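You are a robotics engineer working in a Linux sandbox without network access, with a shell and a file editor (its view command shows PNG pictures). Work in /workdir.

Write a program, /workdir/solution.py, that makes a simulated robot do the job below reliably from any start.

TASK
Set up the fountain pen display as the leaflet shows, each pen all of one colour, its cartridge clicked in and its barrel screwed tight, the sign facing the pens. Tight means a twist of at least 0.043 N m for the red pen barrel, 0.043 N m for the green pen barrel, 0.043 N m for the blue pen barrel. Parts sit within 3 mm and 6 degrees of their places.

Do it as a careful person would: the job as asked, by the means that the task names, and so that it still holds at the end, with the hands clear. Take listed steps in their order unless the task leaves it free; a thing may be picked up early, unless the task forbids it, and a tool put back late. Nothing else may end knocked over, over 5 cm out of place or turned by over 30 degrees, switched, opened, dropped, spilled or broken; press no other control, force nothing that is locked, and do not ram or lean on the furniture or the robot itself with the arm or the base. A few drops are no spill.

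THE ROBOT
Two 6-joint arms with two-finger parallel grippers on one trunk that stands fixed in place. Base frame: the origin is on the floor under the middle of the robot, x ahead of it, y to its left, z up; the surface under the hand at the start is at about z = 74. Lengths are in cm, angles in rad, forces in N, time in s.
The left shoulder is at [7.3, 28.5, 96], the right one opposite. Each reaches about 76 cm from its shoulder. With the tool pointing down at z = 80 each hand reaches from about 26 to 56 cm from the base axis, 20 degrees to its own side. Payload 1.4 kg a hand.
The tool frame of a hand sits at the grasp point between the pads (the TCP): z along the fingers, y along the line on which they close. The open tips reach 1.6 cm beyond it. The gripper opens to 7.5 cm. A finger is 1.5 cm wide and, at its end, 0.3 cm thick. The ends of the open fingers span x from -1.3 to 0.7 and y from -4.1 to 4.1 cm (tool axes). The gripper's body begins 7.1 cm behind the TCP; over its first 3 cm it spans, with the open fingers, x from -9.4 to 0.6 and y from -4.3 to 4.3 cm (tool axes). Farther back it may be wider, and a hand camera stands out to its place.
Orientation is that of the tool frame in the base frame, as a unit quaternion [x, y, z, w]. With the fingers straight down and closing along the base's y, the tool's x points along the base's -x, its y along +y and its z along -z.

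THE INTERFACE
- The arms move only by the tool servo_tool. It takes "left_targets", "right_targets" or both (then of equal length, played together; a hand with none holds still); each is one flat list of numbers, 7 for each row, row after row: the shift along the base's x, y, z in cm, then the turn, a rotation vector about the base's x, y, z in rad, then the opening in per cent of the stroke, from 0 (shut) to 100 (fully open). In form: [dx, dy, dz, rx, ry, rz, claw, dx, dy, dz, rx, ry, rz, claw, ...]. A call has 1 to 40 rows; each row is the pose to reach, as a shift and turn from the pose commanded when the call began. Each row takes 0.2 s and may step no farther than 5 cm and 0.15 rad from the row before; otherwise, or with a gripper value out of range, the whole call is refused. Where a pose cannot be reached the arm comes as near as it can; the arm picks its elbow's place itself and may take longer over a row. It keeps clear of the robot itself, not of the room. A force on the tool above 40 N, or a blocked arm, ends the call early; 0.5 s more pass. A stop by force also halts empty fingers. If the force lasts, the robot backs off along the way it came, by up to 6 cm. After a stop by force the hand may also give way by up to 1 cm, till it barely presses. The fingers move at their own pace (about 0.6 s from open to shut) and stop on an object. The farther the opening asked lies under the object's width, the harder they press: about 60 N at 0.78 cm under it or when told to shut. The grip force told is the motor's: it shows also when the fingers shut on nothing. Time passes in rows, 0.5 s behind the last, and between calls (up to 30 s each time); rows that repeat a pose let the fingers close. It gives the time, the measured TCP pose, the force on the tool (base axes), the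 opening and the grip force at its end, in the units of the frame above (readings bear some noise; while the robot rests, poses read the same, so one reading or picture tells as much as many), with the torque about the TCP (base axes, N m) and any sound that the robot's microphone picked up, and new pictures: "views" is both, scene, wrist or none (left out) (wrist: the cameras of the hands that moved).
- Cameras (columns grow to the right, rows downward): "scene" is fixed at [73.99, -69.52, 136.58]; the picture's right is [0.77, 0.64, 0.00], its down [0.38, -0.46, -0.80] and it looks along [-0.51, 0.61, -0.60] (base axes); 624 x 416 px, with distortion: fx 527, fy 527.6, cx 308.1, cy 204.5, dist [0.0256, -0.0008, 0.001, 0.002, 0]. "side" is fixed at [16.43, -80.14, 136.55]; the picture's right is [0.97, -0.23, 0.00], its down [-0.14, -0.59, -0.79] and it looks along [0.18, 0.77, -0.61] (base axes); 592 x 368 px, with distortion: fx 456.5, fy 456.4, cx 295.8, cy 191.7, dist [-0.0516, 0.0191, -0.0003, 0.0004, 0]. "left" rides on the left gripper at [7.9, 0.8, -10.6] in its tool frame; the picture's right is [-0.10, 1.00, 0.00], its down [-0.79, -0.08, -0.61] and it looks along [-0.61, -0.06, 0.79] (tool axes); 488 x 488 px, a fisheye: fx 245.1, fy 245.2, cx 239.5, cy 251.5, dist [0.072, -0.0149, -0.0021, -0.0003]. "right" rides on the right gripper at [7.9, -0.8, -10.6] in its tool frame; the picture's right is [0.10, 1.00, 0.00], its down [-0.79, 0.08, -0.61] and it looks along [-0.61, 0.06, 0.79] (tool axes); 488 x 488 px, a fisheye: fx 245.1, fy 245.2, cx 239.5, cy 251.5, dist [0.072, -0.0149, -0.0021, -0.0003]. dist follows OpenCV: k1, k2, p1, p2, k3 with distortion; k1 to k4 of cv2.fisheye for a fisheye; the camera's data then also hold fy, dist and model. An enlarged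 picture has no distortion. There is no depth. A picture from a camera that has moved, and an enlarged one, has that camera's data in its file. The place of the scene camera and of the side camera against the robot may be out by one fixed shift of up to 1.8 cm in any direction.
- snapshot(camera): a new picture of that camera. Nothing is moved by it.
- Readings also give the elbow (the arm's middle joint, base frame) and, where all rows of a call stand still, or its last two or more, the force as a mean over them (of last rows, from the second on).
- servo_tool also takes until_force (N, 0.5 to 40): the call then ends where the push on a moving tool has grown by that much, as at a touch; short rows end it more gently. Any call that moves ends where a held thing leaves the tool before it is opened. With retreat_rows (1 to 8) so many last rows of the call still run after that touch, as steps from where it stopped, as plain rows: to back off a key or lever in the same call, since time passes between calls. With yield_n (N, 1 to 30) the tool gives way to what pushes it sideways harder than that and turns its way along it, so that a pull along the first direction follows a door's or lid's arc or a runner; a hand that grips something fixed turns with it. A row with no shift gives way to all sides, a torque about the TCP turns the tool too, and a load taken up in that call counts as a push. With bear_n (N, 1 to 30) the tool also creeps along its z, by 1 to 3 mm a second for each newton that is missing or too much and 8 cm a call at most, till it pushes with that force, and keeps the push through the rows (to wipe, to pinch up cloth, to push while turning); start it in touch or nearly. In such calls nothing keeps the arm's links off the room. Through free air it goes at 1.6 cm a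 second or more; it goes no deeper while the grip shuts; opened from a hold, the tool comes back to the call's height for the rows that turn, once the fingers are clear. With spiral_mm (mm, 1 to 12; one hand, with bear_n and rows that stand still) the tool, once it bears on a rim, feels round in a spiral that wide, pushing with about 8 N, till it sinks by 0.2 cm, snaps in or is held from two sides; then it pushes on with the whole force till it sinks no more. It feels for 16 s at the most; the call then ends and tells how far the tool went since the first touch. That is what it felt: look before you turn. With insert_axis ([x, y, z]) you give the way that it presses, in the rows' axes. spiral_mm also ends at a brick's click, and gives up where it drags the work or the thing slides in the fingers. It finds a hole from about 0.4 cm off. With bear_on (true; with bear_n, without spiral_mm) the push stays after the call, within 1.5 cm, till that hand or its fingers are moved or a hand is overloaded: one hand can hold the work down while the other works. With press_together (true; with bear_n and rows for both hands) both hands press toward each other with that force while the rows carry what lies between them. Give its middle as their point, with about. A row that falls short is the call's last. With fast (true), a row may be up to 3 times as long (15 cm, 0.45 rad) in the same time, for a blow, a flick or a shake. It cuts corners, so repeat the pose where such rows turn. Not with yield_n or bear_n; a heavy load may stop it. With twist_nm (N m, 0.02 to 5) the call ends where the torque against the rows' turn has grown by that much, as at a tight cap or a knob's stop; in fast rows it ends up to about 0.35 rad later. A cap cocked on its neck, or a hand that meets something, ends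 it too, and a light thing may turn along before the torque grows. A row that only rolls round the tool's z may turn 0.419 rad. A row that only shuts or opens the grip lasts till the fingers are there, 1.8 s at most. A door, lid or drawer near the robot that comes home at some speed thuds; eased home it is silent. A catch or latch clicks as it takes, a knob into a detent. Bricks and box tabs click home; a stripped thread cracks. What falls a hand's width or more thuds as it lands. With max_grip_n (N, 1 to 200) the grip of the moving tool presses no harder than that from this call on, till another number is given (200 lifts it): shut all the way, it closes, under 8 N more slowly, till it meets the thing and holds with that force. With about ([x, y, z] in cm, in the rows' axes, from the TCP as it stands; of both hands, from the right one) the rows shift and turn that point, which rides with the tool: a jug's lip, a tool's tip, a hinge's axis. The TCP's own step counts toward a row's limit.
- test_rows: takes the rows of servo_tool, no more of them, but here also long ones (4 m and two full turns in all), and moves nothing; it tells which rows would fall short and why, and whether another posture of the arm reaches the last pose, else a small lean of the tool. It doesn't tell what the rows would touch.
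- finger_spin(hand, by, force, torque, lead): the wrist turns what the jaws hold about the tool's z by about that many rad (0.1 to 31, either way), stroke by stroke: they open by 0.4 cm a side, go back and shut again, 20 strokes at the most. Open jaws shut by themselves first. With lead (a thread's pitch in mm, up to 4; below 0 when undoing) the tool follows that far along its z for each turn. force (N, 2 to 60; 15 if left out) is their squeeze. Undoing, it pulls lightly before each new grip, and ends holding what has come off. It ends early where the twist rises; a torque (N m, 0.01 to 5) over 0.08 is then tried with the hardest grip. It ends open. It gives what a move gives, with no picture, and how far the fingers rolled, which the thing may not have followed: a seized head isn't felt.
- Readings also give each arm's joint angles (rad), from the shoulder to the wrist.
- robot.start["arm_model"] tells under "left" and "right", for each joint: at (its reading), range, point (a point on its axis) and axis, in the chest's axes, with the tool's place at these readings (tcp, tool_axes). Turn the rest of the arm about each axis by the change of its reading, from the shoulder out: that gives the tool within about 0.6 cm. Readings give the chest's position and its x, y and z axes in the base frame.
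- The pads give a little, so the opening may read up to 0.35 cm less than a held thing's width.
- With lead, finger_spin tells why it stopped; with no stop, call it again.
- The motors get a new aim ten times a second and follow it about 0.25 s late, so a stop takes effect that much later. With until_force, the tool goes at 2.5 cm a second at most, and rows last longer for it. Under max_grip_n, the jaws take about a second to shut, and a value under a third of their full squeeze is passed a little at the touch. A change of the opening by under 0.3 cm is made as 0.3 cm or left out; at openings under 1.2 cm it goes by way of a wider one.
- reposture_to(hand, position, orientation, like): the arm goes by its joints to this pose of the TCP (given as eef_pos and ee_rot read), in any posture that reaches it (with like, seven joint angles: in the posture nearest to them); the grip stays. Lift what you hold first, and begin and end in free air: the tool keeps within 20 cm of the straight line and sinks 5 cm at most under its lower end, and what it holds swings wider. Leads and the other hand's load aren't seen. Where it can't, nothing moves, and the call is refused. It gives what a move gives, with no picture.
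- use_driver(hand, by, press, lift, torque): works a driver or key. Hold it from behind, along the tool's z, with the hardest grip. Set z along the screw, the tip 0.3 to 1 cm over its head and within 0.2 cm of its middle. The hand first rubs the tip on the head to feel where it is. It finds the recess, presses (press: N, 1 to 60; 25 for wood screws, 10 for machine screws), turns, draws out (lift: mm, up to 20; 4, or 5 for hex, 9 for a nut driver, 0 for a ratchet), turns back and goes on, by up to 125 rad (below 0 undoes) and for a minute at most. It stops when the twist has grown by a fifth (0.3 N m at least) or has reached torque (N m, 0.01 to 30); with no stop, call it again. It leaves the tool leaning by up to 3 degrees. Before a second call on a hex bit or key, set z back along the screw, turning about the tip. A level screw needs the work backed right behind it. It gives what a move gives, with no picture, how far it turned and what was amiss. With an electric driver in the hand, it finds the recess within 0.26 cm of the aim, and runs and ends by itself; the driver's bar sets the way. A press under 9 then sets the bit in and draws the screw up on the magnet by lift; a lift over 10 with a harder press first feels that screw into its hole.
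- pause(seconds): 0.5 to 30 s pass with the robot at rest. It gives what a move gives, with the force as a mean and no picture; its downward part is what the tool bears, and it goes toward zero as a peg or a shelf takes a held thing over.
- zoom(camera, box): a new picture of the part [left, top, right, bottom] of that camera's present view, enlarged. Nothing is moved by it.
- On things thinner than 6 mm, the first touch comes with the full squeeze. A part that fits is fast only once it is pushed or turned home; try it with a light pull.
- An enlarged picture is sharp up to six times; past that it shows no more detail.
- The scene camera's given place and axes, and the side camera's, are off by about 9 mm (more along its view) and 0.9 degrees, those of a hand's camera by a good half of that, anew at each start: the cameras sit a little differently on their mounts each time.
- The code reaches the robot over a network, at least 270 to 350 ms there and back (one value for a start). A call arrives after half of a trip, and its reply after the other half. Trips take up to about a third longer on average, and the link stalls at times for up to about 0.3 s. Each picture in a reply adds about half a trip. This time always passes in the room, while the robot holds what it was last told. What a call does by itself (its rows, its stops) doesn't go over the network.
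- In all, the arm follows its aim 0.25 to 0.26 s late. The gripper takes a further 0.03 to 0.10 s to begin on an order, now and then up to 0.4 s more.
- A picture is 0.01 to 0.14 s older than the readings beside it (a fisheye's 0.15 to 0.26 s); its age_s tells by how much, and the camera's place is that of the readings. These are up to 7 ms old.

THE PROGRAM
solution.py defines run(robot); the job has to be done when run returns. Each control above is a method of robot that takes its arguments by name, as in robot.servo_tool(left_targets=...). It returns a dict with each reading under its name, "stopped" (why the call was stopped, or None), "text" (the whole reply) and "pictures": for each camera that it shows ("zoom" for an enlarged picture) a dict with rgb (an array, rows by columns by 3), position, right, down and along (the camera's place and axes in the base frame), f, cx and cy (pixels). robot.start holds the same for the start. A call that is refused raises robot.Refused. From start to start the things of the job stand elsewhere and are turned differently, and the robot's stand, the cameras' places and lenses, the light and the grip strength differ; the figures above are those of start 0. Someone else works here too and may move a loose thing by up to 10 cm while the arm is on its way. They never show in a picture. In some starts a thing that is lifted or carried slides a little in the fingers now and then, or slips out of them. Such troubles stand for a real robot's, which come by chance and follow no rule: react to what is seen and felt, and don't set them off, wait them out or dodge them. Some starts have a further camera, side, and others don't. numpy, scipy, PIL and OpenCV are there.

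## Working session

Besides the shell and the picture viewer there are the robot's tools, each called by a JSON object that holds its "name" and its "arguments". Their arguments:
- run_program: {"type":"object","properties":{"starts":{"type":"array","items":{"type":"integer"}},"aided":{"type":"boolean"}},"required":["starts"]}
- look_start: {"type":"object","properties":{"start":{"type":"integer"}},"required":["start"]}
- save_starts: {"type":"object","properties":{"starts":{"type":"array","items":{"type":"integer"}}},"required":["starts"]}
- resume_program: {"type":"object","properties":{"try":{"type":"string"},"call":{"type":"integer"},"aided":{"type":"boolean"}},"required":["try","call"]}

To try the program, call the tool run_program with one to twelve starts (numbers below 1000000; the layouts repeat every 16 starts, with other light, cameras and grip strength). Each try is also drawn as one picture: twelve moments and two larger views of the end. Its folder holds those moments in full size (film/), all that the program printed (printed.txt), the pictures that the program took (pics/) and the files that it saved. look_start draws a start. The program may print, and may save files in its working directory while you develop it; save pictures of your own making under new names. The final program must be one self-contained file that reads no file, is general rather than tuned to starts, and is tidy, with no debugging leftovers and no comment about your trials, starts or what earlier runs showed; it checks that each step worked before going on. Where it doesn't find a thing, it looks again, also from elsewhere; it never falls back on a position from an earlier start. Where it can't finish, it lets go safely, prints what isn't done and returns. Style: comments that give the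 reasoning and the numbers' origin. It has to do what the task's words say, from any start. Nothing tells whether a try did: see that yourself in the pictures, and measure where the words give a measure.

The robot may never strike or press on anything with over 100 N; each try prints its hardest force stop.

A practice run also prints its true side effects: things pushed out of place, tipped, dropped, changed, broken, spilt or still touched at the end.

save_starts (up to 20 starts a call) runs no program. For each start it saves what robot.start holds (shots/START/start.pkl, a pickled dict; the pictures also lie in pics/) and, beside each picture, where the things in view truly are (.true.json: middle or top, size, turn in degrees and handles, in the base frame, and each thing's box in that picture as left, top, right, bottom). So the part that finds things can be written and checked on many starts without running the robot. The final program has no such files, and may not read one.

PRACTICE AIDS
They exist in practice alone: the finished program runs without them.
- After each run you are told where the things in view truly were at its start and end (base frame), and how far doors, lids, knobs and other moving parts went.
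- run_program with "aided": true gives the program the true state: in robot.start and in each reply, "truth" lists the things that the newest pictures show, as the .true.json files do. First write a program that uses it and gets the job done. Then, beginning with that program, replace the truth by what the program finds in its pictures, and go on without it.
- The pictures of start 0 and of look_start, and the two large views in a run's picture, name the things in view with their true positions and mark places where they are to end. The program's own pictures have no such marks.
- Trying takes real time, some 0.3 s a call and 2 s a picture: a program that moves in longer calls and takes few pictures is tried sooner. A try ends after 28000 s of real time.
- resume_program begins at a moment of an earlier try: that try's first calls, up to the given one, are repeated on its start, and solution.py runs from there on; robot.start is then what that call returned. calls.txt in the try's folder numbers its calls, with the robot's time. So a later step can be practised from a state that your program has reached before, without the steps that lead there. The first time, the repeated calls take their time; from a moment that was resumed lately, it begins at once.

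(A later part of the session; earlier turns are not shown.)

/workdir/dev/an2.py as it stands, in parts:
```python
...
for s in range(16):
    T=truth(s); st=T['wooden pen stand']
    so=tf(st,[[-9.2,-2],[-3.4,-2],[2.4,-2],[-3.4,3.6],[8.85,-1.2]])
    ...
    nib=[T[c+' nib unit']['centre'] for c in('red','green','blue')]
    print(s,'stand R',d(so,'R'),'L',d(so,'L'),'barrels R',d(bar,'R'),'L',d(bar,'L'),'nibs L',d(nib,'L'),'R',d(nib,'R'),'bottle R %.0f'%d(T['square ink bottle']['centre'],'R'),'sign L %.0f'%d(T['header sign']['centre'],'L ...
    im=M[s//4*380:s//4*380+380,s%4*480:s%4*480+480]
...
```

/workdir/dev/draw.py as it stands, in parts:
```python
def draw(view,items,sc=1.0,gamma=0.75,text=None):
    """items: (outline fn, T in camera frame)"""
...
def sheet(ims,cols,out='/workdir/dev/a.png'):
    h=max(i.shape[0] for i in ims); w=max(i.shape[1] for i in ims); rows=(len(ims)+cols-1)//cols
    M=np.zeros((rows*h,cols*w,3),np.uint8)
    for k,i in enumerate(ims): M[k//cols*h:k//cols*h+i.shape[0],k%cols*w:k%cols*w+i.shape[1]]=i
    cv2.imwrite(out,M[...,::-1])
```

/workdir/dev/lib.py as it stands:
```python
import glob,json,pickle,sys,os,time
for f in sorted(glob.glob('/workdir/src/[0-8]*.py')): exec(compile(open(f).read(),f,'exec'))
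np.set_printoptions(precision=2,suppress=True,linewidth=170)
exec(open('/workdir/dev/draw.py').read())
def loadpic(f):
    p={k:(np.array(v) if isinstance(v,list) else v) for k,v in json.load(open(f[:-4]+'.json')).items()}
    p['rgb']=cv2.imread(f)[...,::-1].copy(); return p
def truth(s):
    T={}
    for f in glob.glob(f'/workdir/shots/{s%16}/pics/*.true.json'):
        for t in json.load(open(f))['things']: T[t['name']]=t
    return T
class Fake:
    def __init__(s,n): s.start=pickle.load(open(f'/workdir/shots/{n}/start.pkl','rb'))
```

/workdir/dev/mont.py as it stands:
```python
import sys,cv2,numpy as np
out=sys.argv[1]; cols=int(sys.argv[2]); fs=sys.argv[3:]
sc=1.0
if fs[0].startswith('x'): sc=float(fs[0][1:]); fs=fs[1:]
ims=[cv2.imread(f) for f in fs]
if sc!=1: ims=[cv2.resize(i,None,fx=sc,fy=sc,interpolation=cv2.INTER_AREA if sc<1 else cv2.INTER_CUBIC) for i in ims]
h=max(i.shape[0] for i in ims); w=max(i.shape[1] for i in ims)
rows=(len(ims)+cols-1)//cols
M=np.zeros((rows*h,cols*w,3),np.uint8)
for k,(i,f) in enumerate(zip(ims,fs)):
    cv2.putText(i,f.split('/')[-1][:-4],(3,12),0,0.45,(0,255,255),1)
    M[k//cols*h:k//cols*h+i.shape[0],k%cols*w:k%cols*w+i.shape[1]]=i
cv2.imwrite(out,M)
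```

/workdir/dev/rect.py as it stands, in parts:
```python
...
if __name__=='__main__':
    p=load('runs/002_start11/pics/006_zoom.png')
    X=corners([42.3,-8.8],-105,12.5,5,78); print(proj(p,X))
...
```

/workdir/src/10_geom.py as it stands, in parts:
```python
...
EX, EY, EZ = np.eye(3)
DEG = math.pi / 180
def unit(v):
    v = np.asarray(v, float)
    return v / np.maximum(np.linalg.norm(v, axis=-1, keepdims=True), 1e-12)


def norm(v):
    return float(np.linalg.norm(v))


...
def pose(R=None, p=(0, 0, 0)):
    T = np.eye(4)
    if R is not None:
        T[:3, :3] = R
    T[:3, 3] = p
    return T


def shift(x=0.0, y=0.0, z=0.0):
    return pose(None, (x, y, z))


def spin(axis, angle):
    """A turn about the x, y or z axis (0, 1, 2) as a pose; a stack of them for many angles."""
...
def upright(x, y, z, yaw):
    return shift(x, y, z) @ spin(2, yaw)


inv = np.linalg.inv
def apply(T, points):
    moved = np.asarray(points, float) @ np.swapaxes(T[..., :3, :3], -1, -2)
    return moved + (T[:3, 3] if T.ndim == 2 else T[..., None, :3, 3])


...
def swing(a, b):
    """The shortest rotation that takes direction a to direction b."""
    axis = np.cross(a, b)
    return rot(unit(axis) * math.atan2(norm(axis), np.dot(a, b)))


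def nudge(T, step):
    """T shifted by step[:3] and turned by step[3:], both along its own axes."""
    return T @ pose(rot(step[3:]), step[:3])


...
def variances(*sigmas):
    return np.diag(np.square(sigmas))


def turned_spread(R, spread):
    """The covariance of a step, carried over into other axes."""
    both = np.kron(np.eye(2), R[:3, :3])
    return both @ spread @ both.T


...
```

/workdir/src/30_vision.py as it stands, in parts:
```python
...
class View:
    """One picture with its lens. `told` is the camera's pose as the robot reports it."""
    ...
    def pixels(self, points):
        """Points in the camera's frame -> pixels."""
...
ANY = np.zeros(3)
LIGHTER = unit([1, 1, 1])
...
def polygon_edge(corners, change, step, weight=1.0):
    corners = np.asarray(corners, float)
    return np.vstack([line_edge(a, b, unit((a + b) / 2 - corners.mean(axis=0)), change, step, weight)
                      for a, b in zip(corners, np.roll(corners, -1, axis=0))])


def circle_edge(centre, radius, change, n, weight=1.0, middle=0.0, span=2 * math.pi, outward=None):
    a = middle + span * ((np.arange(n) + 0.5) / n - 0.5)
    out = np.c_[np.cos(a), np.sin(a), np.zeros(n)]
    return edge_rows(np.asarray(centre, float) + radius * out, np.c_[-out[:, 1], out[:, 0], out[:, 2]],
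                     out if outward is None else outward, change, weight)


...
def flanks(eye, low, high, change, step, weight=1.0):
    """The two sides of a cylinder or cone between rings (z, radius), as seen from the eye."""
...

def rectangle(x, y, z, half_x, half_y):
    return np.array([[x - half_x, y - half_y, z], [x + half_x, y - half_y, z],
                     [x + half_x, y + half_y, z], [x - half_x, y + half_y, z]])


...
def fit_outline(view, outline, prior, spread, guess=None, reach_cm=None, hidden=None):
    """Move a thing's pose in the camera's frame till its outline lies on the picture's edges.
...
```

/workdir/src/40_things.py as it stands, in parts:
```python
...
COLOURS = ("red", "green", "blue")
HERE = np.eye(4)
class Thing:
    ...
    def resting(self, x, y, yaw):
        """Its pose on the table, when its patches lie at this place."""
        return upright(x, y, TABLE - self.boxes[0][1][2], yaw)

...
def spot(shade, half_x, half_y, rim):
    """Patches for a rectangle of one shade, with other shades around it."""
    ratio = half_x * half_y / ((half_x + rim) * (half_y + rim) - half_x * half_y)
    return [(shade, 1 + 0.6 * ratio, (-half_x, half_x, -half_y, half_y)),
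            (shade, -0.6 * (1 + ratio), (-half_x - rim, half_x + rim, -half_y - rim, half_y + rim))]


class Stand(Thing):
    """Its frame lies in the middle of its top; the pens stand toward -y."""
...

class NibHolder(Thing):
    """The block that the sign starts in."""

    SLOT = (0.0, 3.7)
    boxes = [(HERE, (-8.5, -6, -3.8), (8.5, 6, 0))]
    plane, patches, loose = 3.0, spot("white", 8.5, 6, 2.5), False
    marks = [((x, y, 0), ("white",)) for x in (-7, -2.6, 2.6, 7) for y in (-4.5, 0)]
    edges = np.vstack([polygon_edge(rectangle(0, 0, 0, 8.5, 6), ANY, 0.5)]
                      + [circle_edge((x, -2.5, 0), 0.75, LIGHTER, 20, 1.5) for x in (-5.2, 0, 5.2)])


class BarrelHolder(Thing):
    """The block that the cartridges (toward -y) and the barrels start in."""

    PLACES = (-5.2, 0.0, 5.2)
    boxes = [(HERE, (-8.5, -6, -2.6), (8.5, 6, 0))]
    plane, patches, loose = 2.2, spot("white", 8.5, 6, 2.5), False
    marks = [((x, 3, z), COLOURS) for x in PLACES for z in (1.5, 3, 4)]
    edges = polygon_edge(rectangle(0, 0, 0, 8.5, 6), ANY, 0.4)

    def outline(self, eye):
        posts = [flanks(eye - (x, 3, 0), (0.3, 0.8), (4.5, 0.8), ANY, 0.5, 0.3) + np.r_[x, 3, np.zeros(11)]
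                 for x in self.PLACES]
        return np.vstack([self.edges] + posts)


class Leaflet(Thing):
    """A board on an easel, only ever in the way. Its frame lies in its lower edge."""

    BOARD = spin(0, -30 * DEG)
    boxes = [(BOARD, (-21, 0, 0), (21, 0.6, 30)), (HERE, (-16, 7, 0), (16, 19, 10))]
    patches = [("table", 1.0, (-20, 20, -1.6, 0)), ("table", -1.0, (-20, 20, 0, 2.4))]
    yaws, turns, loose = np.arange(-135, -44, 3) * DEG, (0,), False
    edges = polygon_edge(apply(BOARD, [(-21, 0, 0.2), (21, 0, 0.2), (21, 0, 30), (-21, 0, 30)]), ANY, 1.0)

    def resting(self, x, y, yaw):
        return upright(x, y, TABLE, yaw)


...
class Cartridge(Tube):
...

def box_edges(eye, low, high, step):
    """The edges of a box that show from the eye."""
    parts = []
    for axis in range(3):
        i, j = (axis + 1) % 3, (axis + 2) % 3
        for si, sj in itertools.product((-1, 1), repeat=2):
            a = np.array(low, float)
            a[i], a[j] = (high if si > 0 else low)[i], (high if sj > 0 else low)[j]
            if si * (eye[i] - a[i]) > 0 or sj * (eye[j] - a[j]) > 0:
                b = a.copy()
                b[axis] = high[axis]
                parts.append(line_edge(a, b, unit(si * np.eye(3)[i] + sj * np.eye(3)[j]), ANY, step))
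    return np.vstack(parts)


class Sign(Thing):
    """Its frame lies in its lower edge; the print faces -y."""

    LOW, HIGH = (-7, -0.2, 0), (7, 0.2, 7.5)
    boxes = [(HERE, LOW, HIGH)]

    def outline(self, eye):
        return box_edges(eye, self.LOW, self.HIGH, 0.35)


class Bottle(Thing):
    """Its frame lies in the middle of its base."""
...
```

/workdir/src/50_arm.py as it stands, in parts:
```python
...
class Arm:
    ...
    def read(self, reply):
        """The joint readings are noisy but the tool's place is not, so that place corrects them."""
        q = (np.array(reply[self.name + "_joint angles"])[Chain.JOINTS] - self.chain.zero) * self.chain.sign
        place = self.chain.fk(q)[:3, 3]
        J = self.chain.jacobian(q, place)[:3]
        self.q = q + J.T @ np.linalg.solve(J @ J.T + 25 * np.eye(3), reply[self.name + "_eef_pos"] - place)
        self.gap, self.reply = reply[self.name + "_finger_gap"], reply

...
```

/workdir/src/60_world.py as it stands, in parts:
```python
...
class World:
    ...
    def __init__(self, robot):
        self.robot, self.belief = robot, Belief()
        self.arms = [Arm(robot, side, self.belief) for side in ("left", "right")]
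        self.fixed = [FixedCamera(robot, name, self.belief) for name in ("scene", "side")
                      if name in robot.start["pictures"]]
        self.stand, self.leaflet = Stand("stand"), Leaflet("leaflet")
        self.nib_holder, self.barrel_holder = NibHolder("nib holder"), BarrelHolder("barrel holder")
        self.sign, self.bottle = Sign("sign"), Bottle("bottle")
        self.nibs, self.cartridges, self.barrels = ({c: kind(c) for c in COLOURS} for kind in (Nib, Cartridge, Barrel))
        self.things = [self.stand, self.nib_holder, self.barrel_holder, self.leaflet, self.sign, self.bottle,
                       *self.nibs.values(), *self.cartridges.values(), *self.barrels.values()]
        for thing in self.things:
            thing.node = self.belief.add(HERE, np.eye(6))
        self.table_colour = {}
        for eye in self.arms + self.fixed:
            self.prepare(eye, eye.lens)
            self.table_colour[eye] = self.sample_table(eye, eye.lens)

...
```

```bash
cd /workdir; cat > dev/lay.py <<'E'
exec(open('/workdir/dev/lib.py').read())
import matplotlib
E
python -c "import matplotlib" ; cat dev/truth.py; python - <<'E'
exec(open('/workdir/dev/lib.py').read())
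for s in range(16):
    t=truth(s)
    print(s,' | '.join('%s %.0f,%.0f/%.0f'%(k[:3]+k.split()[1][:1],v['centre'][0],v['centre'][1],v['yaw']) for k,v in t.items() if 'cartr' not in k and 'pen barrel' not in k))
E
```

```text
import json,glob,numpy as np
def truth(s):
    T={}
    for f in glob.glob(f'/workdir/shots/{s}/pics/*.true.json'):
        for t in json.load(open(f))['things']: T[t['name']]=t
    return T
0 woop 44,-7/69 | redn 28,26/131 | gren 22,-3/-111 | blun 51,27/-18 | heas 44,25/-101 | squi 30,-7/-156 | barh 33,-35/-88 | nibh 40,26/-101 | foup 69,-11/-87
1 woop 48,-2/-171 | redn 51,34/-141 | gren 42,18/-32 | blun 64,15/-118 | heas 56,20/-86 | squi 64,-38/-3 | barh 47,-29/-119 | nibh 52,19/-86
2 woop 58,11/96 | redn 40,37/-75 | gren 56,46/168 | blun 42,49/130 | heas 52,40/-85 | squi 60,-16/174 | nibh 49,40/-85 | barh 46,-14/-101
3 woop 46,-5/-90 | redn 54,5/160 | gren 38,-9/2 | blun 46,20/-29 | heas 38,25/-61 | squi 31,-23/-129 | nibh 35,24/-61 | barh 51,-36/-109
4 woop 54,-2/103 | redn 46,16/162 | gren 40,-1/71 | blun 59,23/149 | heas 45,28/-93 | squi 59,-20/-41 | nibh 42,28/-93 | barh 45,-26/-97
5 woop 51,-1/-99 | redn 44,19/95 | gren 32,27/-146 | blun 38,13/129 | heas 48,30/-85 | squi 31,-21/110 | nibh 45,30/-85 | barh 47,-31/-98
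6 woop 54,-4/101 | redn 44,16/-155 | gren 48,34/88 | blun 54,20/-165 | heas 65,22/-72 | squi 40,-17/-165 | barh 47,-33/-100 | nibh 62,21/-72
7 woop 56,2/-171 | redn 50,31/94 | gren 50,-9/-176 | blun 54,32/140 | heas 65,24/-83 | squi 43,-20/-27 | nibh 62,24/-83 | barh 52,-33/-90
8 woop 56,-0/-96 | redn 64,26/3 | gren 36,15/95 | blun 44,12/93 | heas 50,32/-61 | squi 43,-0/24 | barh 40,-24/-106 | nibh 47,31/-61
9 woop 45,-8/-27 | redn 26,-6/48 | gren 62,27/99 | blun 36,20/8 | heas 55,24/-91 | squi 32,-26/-20 | barh 48,-35/-106 | nibh 51,24/-91
10 woop 50,14/92 | redn 58,24/177 | gren 38,12/-105 | blun 42,20/-172 | heas 48,41/-66 | squi 68,-23/-130 | nibh 45,39/-66 | barh 46,-18/-109
11 woop 42,-9/-105 | redn 63,4/-133 | gren 62,20/-68 | blun 41,26/172 | heas 54,16/-90 | squi 40,-32/-153 | nibh 50,16/-90 | barh 53,-37/-111
12 woop 47,-8/-83 | redn 65,-5/-121 | gren 53,18/-3 | blun 52,35/30 | heas 48,16/-106 | squi 59,-14/-165 | nibh 44,17/-106 | barh 58,-35/-79
13 woop 58,-4/93 | redn 45,30/-173 | gren 60,13/-65 | blun 32,27/165 | heas 45,22/-69 | squi 41,-9/96 | nibh 41,21/-69 | barh 49,-29/-55
14 woop 38,-12/78 | redn 42,21/-169 | gren 62,31/-138 | blun 65,26/24 | heas 58,21/-112 | squi 63,-27/41 | barh 52,-40/-99 | nibh 54,22/-112
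15 woop 43,-9/173 | redn 40,32/-63 | gren 42,6/134 | blun 36,32/-50 | heas 54,21/-87 | squi 31,-38/146 | nibh 51,21/-87 | barh 52,-29/-104Traceback (most recent call last):
  File "<string>", line 1, in <module>
    import matplotlib
ModuleNotFoundError: No module named 'matplotlib'
```

```bash
cd /workdir; python dev/mont.py dev/a.png 9 x0.33 $(ls runs/002_start11/pics/*zoom.png runs/003_start0/pics/*zoom.png runs/004_start11/pics/*zoom.png runs/005_start11/pics/*zoom.png); ls runs/00[2-5]*/pics/*zoom.png | tr '\n' ' ' | sed 's/runs\///g; s/\/pics//g; s/_zoom.png//g'; echo; ls runs/006_start0/pics/*zoom.png runs/007*/pics/*zoom.png | wc -l
```

```text
002_start11/001 002_start11/002 002_start11/003 002_start11/004 002_start11/005 002_start11/006 002_start11/007 002_start11/008 002_start11/009 003_start0/006 003_start0/007 003_start0/008 003_start0/009 003_start0/010 003_start0/011 003_start0/071 003_start0/072 003_start0/075 004_start11/005 004_start11/008 004_start11/023 004_start11/025 004_start11/030 004_start11/035 004_start11/039 004_start11/040 004_start11/054 004_start11/055 005_start11/007 005_start11/032 005_start11/043 
69
```

View /workdir/dev/a.png

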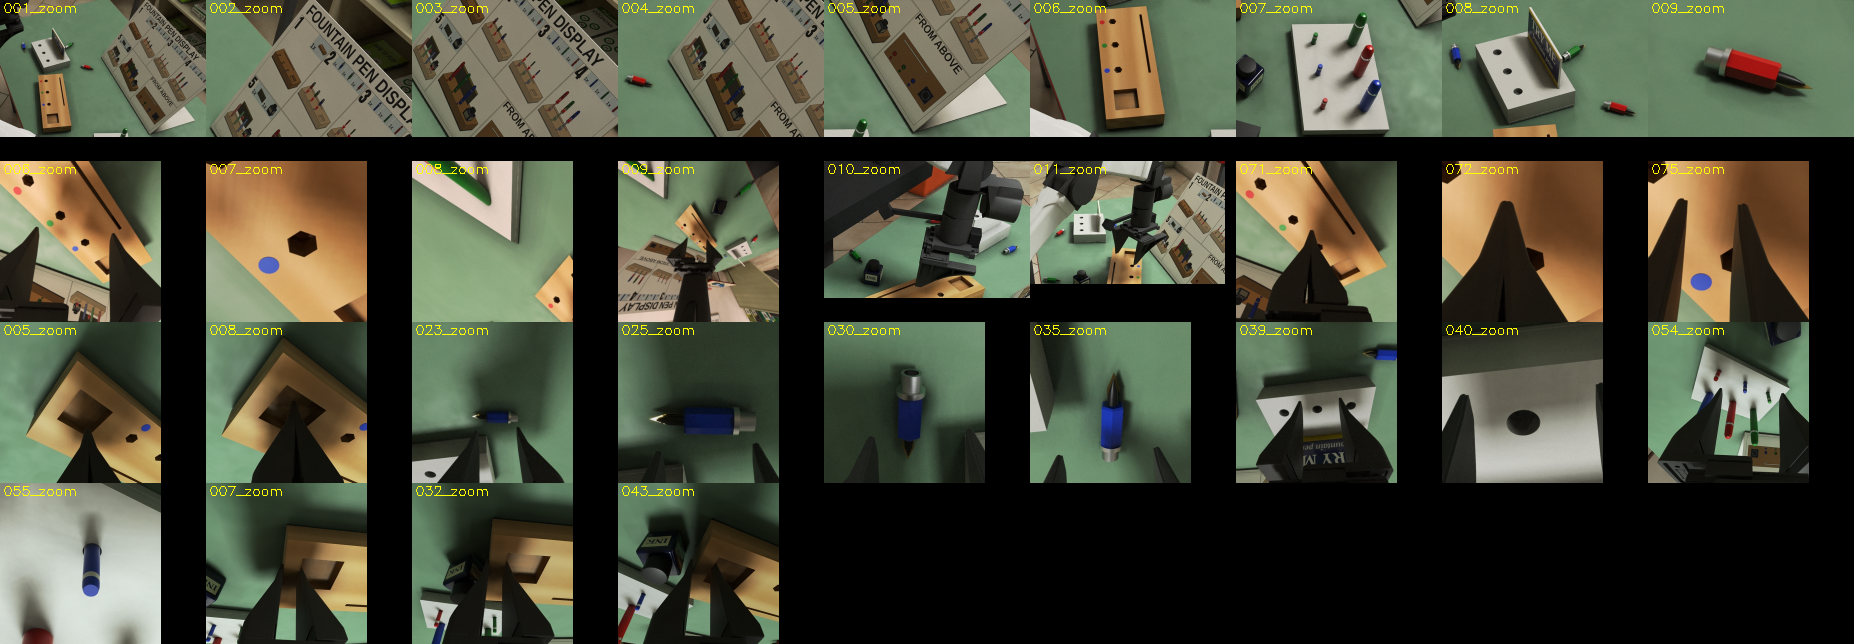

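```bash
cd /workdir; cat > dev/ov.py <<'E'
exec(open('/workdir/dev/lib.py').read())
NAME={'stand':'wooden pen stand','nib holder':'nib holder','barrel holder':'barrel holder','bottle':'square ink bottle','leaflet':'fountain pen leaflet','sign':'header sign'}
def tpose(th,tr):
    n=NAME.get(th.name,th.name.replace('cartridge','ink cartridge').replace(' barrel',' pen barrel'))
    t=tr[n]; x,y,z=t['centre']; yaw=t['yaw']*DEG
    if isinstance(th,Nib): return upright(x,y,z,yaw-math.pi/2)@spin(1,math.pi/2)@shift(z=-2.9)
    if isinstance(th,(Rod,Sign,Bottle)): return upright(x,y,t['foot_top_z'][0],yaw)
    return th.resting(x,y,yaw)
def fitfree(v,th,T0,uv=None,sp=(0.5,0.08)):
    T=inv(v.told)@T0
    if uv is not None:   # uv: pixel of the thing's middle
        c=apply(T,np.mean([np.add(b[1],b[2])/2 for b in th.boxes],axis=0)); d=norm(c); r=unit(np.r_[(np.array(uv)-v.centre)/v.f,1])
        T=pose(swing(unit(c),r))@T
    best=None
    rolls=np.arange(0,60,15)*DEG if isinstance(th,Nib) else [0]
    for r in rolls:
      for k in range(5):
        g=shift(*(np.random.default_rng(k).normal(size=3)*0.3*(k>0)))@T@spin(2,r)
        f=fit_outline(v,th.outline,g,variances(*[sp[0]*2]*3,*[sp[1]]*3),None,0.6)
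        if best is None or f.score>best.score: best=f
    return best
E
cat > /tmp/t1.py <<'E'
exec(open('/workdir/dev/ov.py').read())
tr=truth(11); ims=[]
for f,c,uv in(('004_start11/pics/025','blue',(265,300)),('004_start11/pics/030','blue',(262,260)),('004_start11/pics/035','blue',(250,300))):
    v=View(loadpic('runs/'+f+'_zoom.png')); th=Nib(c); ft=fitfree(v,th,tpose(th,tr),uv)
    print(ft.agree,ft.T[:3,3],v.f)
    im=draw(v,[(th.outline,ft.T)],2.0,0.5); u=(v.pixels(apply(ft.T,2.9*EZ))*2).astype(int)
    ims.append(im[max(0,u[1]-340):u[1]+340,max(0,u[0]-340):u[0]+340])
sheet(ims,3)
E
python /tmp/t1.py
```

```text
0.921951219512195 [-3.03 -2.29 16.47] [932.2 932.2]
0.9602040816326531 [-0.55  0.76 19.46] [941.3 941.3]
0.7725752508361204 [ 0.52 -5.23 16.56] [929.5 929.5]
```

View /workdir/dev/a.png

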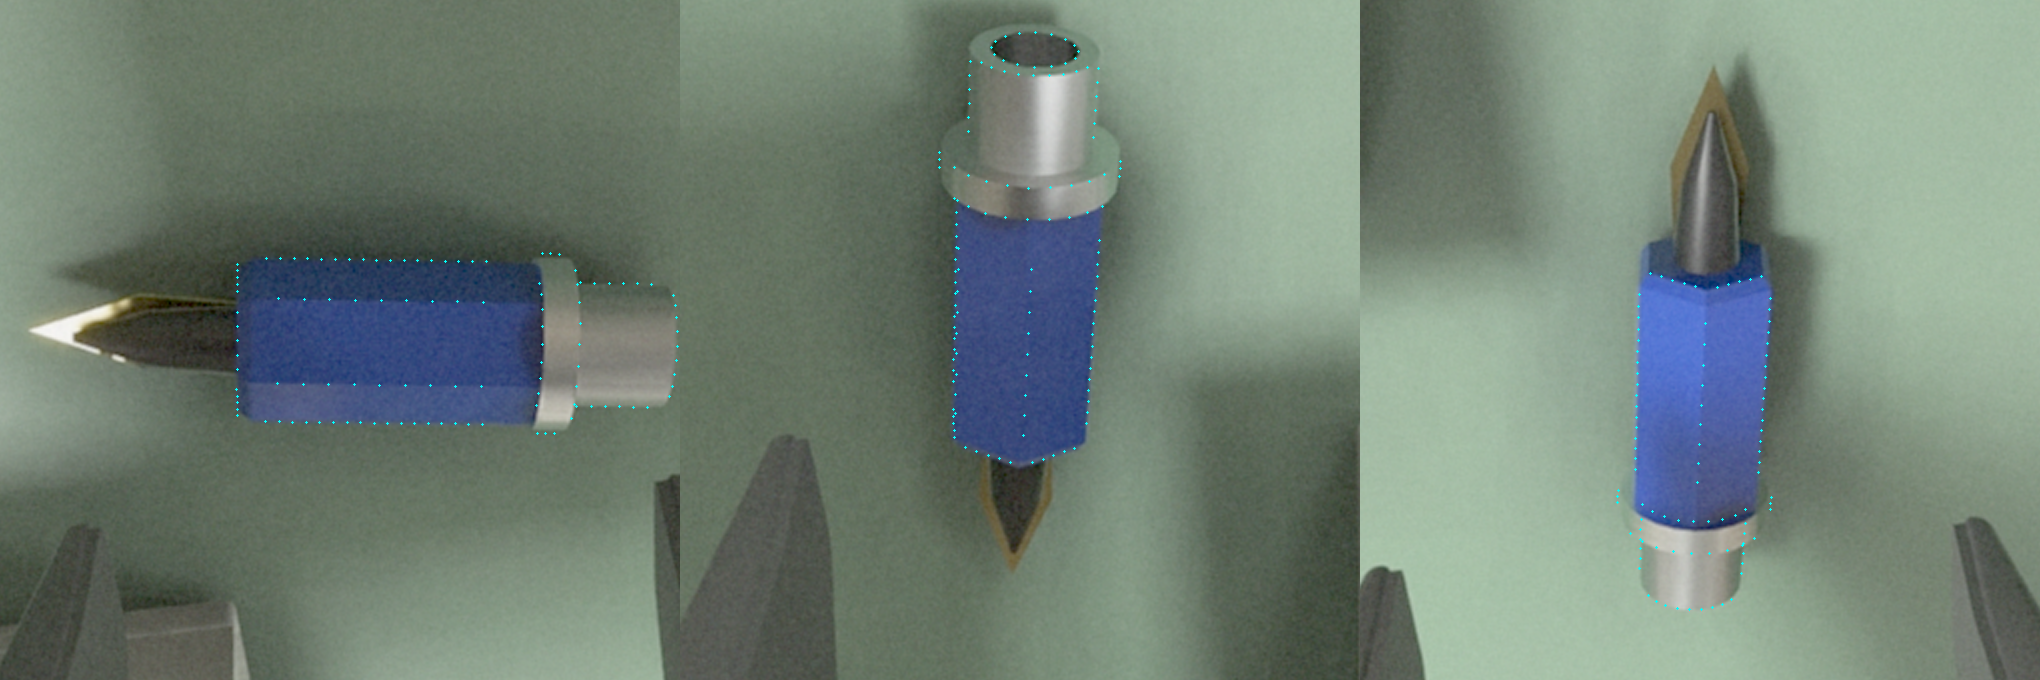

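```bash
cd /workdir; cat > /tmp/t1.py <<'E'
exec(open('/workdir/dev/ov.py').read())
tr=truth(11); ims=[]
def cam(v,th):
    T=inv(v.told)@tpose(th,tr); ft=fit_outline(v,th.outline,T,turned_spread(T[:3,:3].T,variances(1.5,1.5,1,.015,.015,.015)),None,2.5)
    print(th.name,ft.agree); return ft.T@inv(tpose(th,tr))
v=View(loadpic('runs/002_start11/pics/007_zoom.png')); th=BarrelHolder('barrel holder'); C=cam(v,th)
ths=[th]+[k(c) for k in(Barrel,Cartridge) for c in COLOURS]
ims.append(draw(v,[(t.outline,C@tpose(t,tr)) for t in ths],1.7,0.7))
v=View(loadpic('runs/002_start11/pics/008_zoom.png')); th=NibHolder('nib holder'); C=cam(v,th)
ims.append(draw(v,[(t.outline,C@tpose(t,tr)) for t in (th,Sign('sign'))],1.7,0.7))
sheet(ims,2)
E
python /tmp/t1.py
```

```text
barrel holder 0.6849747474747476
nib holder 0.4174757281553398
```

View /workdir/dev/a.png

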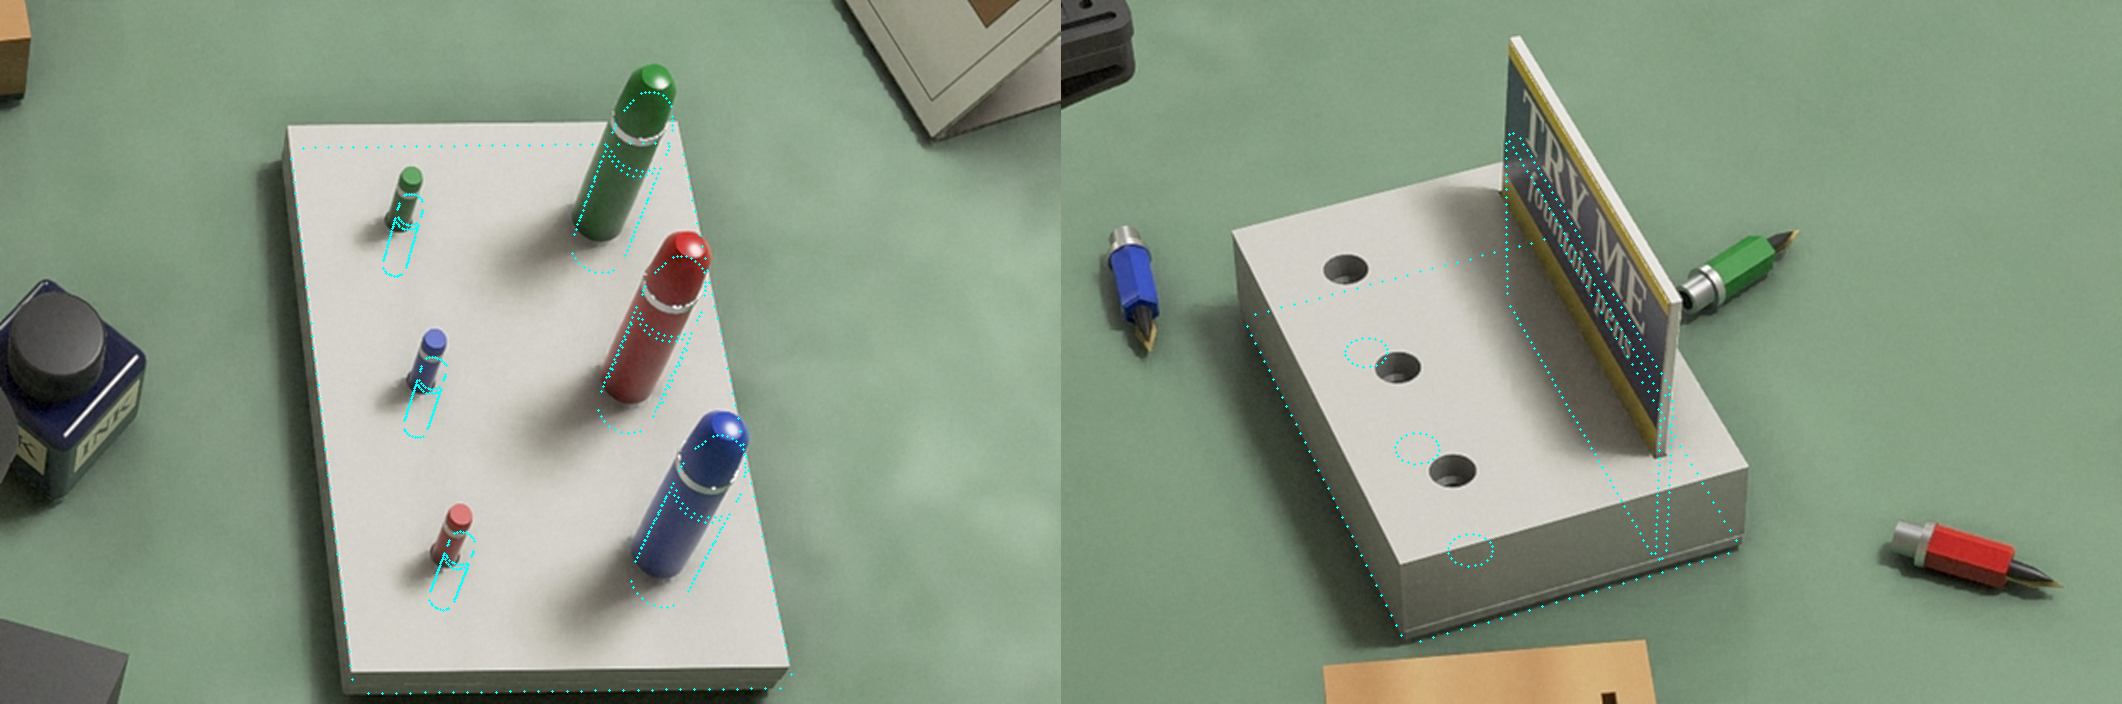

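```bash
cd /workdir; python - <<'E'
import re
s=open('src/40_things.py').read()
be=s[s.index('def box_edges'):s.index('class Sign')]
s=s.replace(be,'')
open('src/40_things.py','w').write(s)
v=open('src/30_vision.py').read()
v=v.replace('def rectangle(',be+'def rectangle(',1)
open('src/30_vision.py','w').write(v)
E
cat > /tmp/t1.py <<'E'
exec(open('/workdir/dev/ov.py').read())
from scipy.optimize import least_squares
tr=truth(11); ims=[]
def px(u): return (np.array(u,float)+.5)/1.7-.5
def hit(v,T,u,z=None,y=None):
    I=inv(T); o=I[:3,3]; d=I[:3,:3]@np.r_[(px(u)-v.centre)/v.f,1]
    return o+d*((z-o[2])/d[2] if y is None else (y-o[1])/d[1])
v=View(loadpic('runs/002_start11/pics/007_zoom.png')); th=BarrelHolder('barrel holder'); T0=inv(v.told)@tpose(th,tr)
print(apply(T0,rectangle(0,0,0,8.5,6)).shape,(v.pixels(apply(T0,rectangle(0,0,0,8.5,6)))*1.7))
U=px([(288,126),(350,671),(790,666),(680,122),(345,694),(783,690)])
def res(x):
    P=np.vstack([rectangle(0,0,0,8.5,6),[(8.5,-6,-x[6]),(8.5,6,-x[6])]])
    return np.r_[(v.pixels(apply(nudge(T0,x[:6]),P))-U).ravel(),x[3:6]*30]
r=least_squares(res,np.r_[np.zeros(6),2]); print(r.x,r.fun); T=nudge(T0,r.x[:6]); h=r.x[6]
W=T@shift(z=-2)@inv(upright(*tr['barrel holder']['centre'][:2],74,tr['barrel holder']['yaw']*DEG))
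ths=[k(c) for k in(Barrel,Cartridge) for c in COLOURS]
ims.append(draw(v,[(lambda e:box_edges(e,(-8.5,-6,-2),(8.5,6,0),.4),T)]+[(t.outline,W@tpose(t,tr)) for t in ths],1.7,0.7))
v=View(loadpic('runs/002_start11/pics/008_zoom.png')); th=NibHolder('nib holder'); T0=inv(v.told)@tpose(th,tr)
U=px([(171,232),(342,563),(686,466),(344,637),(683,545),(179,312)])
def res(x):
    P=np.vstack([rectangle(0,0,0,8.5,6)[:3],[(8.5,-6,-3.8),(8.5,6,-3.8),(-8.5,-6,-3.8)]])
    return np.r_[(v.pixels(apply(nudge(T0,x[:6]),P))-U).ravel(),x[3:6]*30]
r=least_squares(res,np.zeros(6)); print(r.x,r.fun); T=nudge(T0,r.x[:6])
for u in[(285,269),(337,367),(391,471),(599,455),(368,471),(414,471)]: print(hit(v,T,u,0))
W=T@inv(tpose(th,tr))
ims.append(draw(v,[(lambda e:box_edges(e,(-8.5,-6,-3.8),(8.5,6,0),.4),T)]+[(t.outline,W@tpose(t,tr)) for t in [Sign('sign')]],1.7,0.7))
sheet(ims,2)
for s in range(16):
    tr=truth(s); N=inv(tpose(NibHolder('nib holder'),tr)); B=inv(tpose(BarrelHolder('barrel holder'),tr))
    print(s,apply(N,tr['header sign']['centre']),tr['header sign']['tilt'],*[apply(B,tr[c+' pen barrel']['centre'])[:2] for c in COLOURS],*[apply(B,tr[c+' ink cartridge']['centre'])[:2] for c in COLOURS],tr['barrel holder']['size'])
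E
python /tmp/t1.py
```

```text
(4, 3) [[285.17 162.94]
 [348.18 697.06]
 [776.11 691.35]
 [665.99 158.42]]
[ 0.44 -0.35  3.05  0.01 -0.   -0.01  1.58] [ 0.02  0.42  0.28  0.52  2.05  0.45  0.28  0.04 -0.87 -0.39 -1.77 -1.    0.27 -0.13 -0.15]
[-0.6   0.22  3.08 -0.    0.01 -0.  ] [ 0.67 -1.08  0.03 -1.31  0.16 -1.14  0.64  2.76 -1.53  0.32  0.03  0.48 -0.07  0.38 -0.02]
[-5.19 -3.03  0.  ]
[ 0.03 -3.05  0.  ]
[ 5.29 -3.11  0.  ]
[7.07 3.5  0.  ]
[ 5.01 -3.81  0.  ]
[ 5.56 -2.41  0.  ]
0 [0.   3.67 2.8 ] 3 [0. 3.] [-5.2   3.08] [5.21 3.02] [ 5.2  -2.98] [-5.21 -2.92] [-0. -3.] [17.0, 12.0, 3.6]
1 [0.05 3.61 2.8 ] 3 [0.05 3.  ] [-5.18  2.96] [5.2 3. ] [ 5.18 -2.96] [-5.2 -3. ] [ 0.04 -2.95] [17.0, 12.0, 3.6]
2 [-0.08  3.72  2.8 ] 3 [-0.06  2.94] [-5.26  2.95] [5.21 3.05] [ 5.16 -2.97] [-5.21 -3.05] [-0.02 -3.06] [17.0, 12.0, 3.6]
3 [-0.02  3.67  2.8 ] 3 [-0.06  2.94] [-5.25  2.95] [5.13 2.93] [ 5.15 -2.99] [-5.22 -2.96] [-0.03 -2.97] [17.0, 12.0, 3.6]
4 [0.01 3.71 2.8 ] 3 [0.03 3.03] [-5.22  3.09] [5.27 3.06] [ 5.2  -2.99] [-5.18 -2.95] [-0.04 -2.93] [17.0, 12.0, 3.6]
5 [-0.08  3.72  2.8 ] 3 [0.08 3.04] [-5.17  3.01] [5.24 2.96] [ 5.17 -3.01] [-5.24 -2.96] [ 0.02 -3.03] [17.0, 12.0, 3.6]
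6 [0.04 3.67 2.8 ] 3 [-0.01  2.94] [-5.19  2.94] [5.25 3.06] [ 5.29 -2.93] [-5.15 -3.04] [ 0.03 -3.04] [17.0, 12.0, 3.6]
7 [-0.06  3.63  2.8 ] 3 [0. 3.] [-5.2  3. ] [5.2 3. ] [ 5.3 -3. ] [-5.1 -3. ] [ 0.1 -3. ] [17.0, 12.0, 3.6]
8 [-0.02  3.67  2.8 ] 3 [-0.03  3.01] [-5.25  3.07] [5.19 2.94] [ 5.13 -3.  ] [-5.29 -2.97] [-0.07 -3.04] [17.0, 12.0, 3.6]
9 [0.04 3.7  2.8 ] 3 [-0.03  3.01] [-5.22  2.98] [5.16 3.04] [ 5.22 -2.98] [-5.16 -3.04] [ 0.03 -3.01] [17.0, 12.0, 3.6]
10 [-0.03  3.62  2.8 ] 3 [-0.06  2.94] [-5.25  2.95] [5.19 3.06] [ 5.15 -2.99] [-5.19 -3.06] [-0.   -3.07] [17.0, 12.0, 3.6]
11 [0.  3.7 2.8] 3 [-0.07  2.97] [-5.23  3.03] [5.15 3.05] [ 5.2  -2.93] [-5.28 -2.99] [-0.02 -3.01] [17.0, 12.0, 3.6]
12 [-0.03  3.74  2.8 ] 3 [0.06 2.94] [-5.13  2.93] [5.26 2.95] [ 5.21 -3.05] [-5.18 -3.07] [ 0.02 -3.06] [17.0, 12.0, 3.6]
13 [0.04 3.73 2.8 ] 3 [0.04 3.02] [-5.12  2.97] [5.28 3.01] [ 5.26 -2.95] [-5.15 -2.99] [ 0.1 -3. ] [17.0, 12.0, 3.6]
14 [0.02 3.68 2.8 ] 3 [0.04 2.94] [-5.14  3.03] [5.3  2.97] [ 5.24 -3.02] [-5.2  -2.95] [ 0.07 -3.03] [17.0, 12.0, 3.6]
15 [-0.01  3.71  2.8 ] 3 [-0.02  2.98] [-5.19  3.03] [5.22 3.05] [ 5.16 -2.94] [-5.22 -3.05] [ 0.02 -2.98] [17.0, 12.0, 3.6]
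```

View /workdir/dev/a.png

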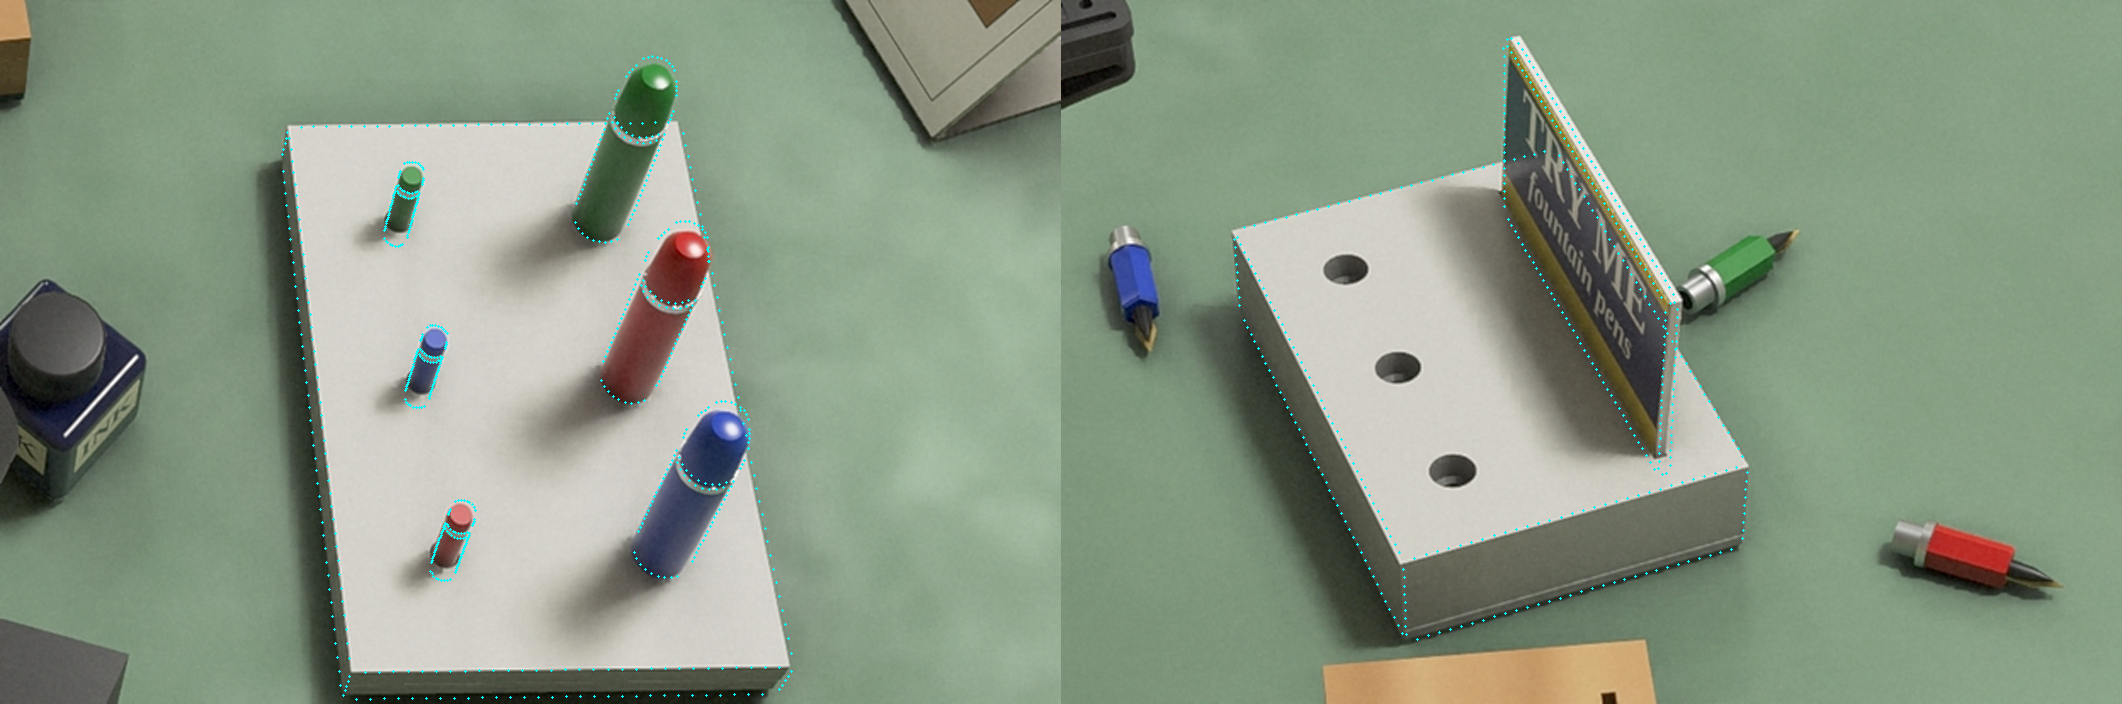

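```bash
cd /workdir; python - <<'E'
s=open('src/40_things.py').read()
a=s.index('class NibHolder'); b=s.index('class Leaflet')
s=s[:a]+'''class NibHolder(Thing):
    """The block that the sign starts in, leaning back in its slot."""

    SIGN = shift(0, 3.5, -1.0) @ spin(0, -3 * DEG)
    boxes = [(HERE, (-8.5, -6, -3.8), (8.5, 6, 0))]
    plane, patches, loose = 3.0, spot("white", 8.5, 6, 2.5), False
    marks = [((x, y, 0), ("white",)) for x in (-7, -2.6, 2.6, 7) for y in (-4.5, 0)]
    edges = np.vstack([circle_edge((x, -3, 0), 0.75, LIGHTER, 20, 1.5) for x in (-5.2, 0, 5.2)])

    def outline(self, eye):
        return np.vstack([self.edges, box_edges(eye, *self.boxes[0][1:], 0.5, 0.3)])


class BarrelHolder(Thing):
    """A plate with holes for the cartridges (toward -y) and pegs for the barrels."""

    PLACES = (-5.2, 0.0, 5.2)
    boxes = [(HERE, (-8.5, -6, -2.0), (8.5, 6, 0))]
    plane, patches, loose = 1.8, spot("white", 8.5, 6, 2.5), False
    marks = [((x, 3, z), COLOURS) for x in PLACES for z in (0.7, 1.8, 3)]

    def outline(self, eye):
        plate = box_edges(eye, *self.boxes[0][1:], 0.4, 0.3)
        if self.known:
            return plate
        # While it is searched for, its barrels tell it from the other block.
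        return np.vstack([plate] + [flanks(eye - (x, 3, 0), (0.3, 0.77), (5.5, 0.77), ANY, 0.4, 0.6)
                                    + np.r_[x, 3, np.zeros(11)] for x in self.PLACES])


'''+s[b:]
open('src/40_things.py','w').write(s)
v=open('src/30_vision.py').read()
v=v.replace('''def box_edges(eye, low, high, step):
    """The edges of a box that show from the eye."""''','''def box_edges(eye, low, high, step, foot=1.0):
    """The edges of a box that show from the eye. Its lower ones, lost in shadow, weigh `foot`."""''')
v=v.replace("ANY, step))\n    return np.vstack(parts)","ANY, step,\n                                       foot if b[2] == low[2] else 1.0))\n    return np.vstack(parts)")
open('src/30_vision.py','w').write(v)
E
cat > /tmp/t1.py <<'E'
exec(open('/workdir/dev/ov.py').read())
ims=[]
for s,cam in((0,'side'),(11,'side'),(3,'scene')):
    tr=truth(s); st=Fake(s).start
    v=View(st['pictures'][cam]); th=Stand('stand'); T=inv(v.told)@tpose(th,tr)
    ft=fit_outline(v,th.outline,T,turned_spread(T[:3,:3].T,variances(1.5,1.5,1.5,.015,.015,.015)),None,2.5); C=ft.T@inv(tpose(th,tr)); print(ft.agree)
    t=tr.get('fountain pen leaflet'); L=upright(*t['centre'][:2],74,t['yaw']*DEG)
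    def ol(e): return np.vstack([polygon_edge(rectangle(0,0,0,21,9.65),ANY,.7),polygon_edge(apply(shift(y=-9.65)@spin(0,-28*DEG),[(-21,0,0),(21,0,0),(21,0,29.7),(-21,0,29.7)]),ANY,.7)])
    ims.append(draw(v,[(ol,C@L),(th.outline,ft.T)],1.0,0.7))
v=View(loadpic('runs/004_start11/pics/055_zoom.png')); th=Cartridge('blue'); tr=truth(11); ft=fitfree(v,th,tpose(th,tr),(277,255)); print(ft.agree)
ims.append(draw(v,[(th.outline,ft.T)],2,0.7)[300:716,300:800])
v=View(loadpic('runs/005_start11/pics/043_zoom.png')); th=Bottle('bottle'); ft=fitfree(v,th,tpose(th,tr),(120,205)); print(ft.agree)
ims.append(draw(v,[(th.outline,ft.T)],1.6,0.45)[100:516,:500])
v=View(loadpic('runs/003_start0/pics/010_zoom.png')); tr=truth(0); ft=fitfree(v,th,tpose(th,tr),(150,335)); print(ft.agree)
ims.append(draw(v,[(th.outline,ft.T)],3,0.55)[-416:,200:700])
sheet(ims,3)
E
python /tmp/t1.py
```

```text
0.9079391891891893
0.9974662162162162Traceback (most recent call last):
  File "/tmp/t1.py", line 7, in <module>
    t=tr.get('fountain pen leaflet'); L=upright(*t['centre'][:2],74,t['yaw']*DEG)
                                                 ~^^^^^^^^^^
TypeError: 'NoneType' object is not subscriptable
```

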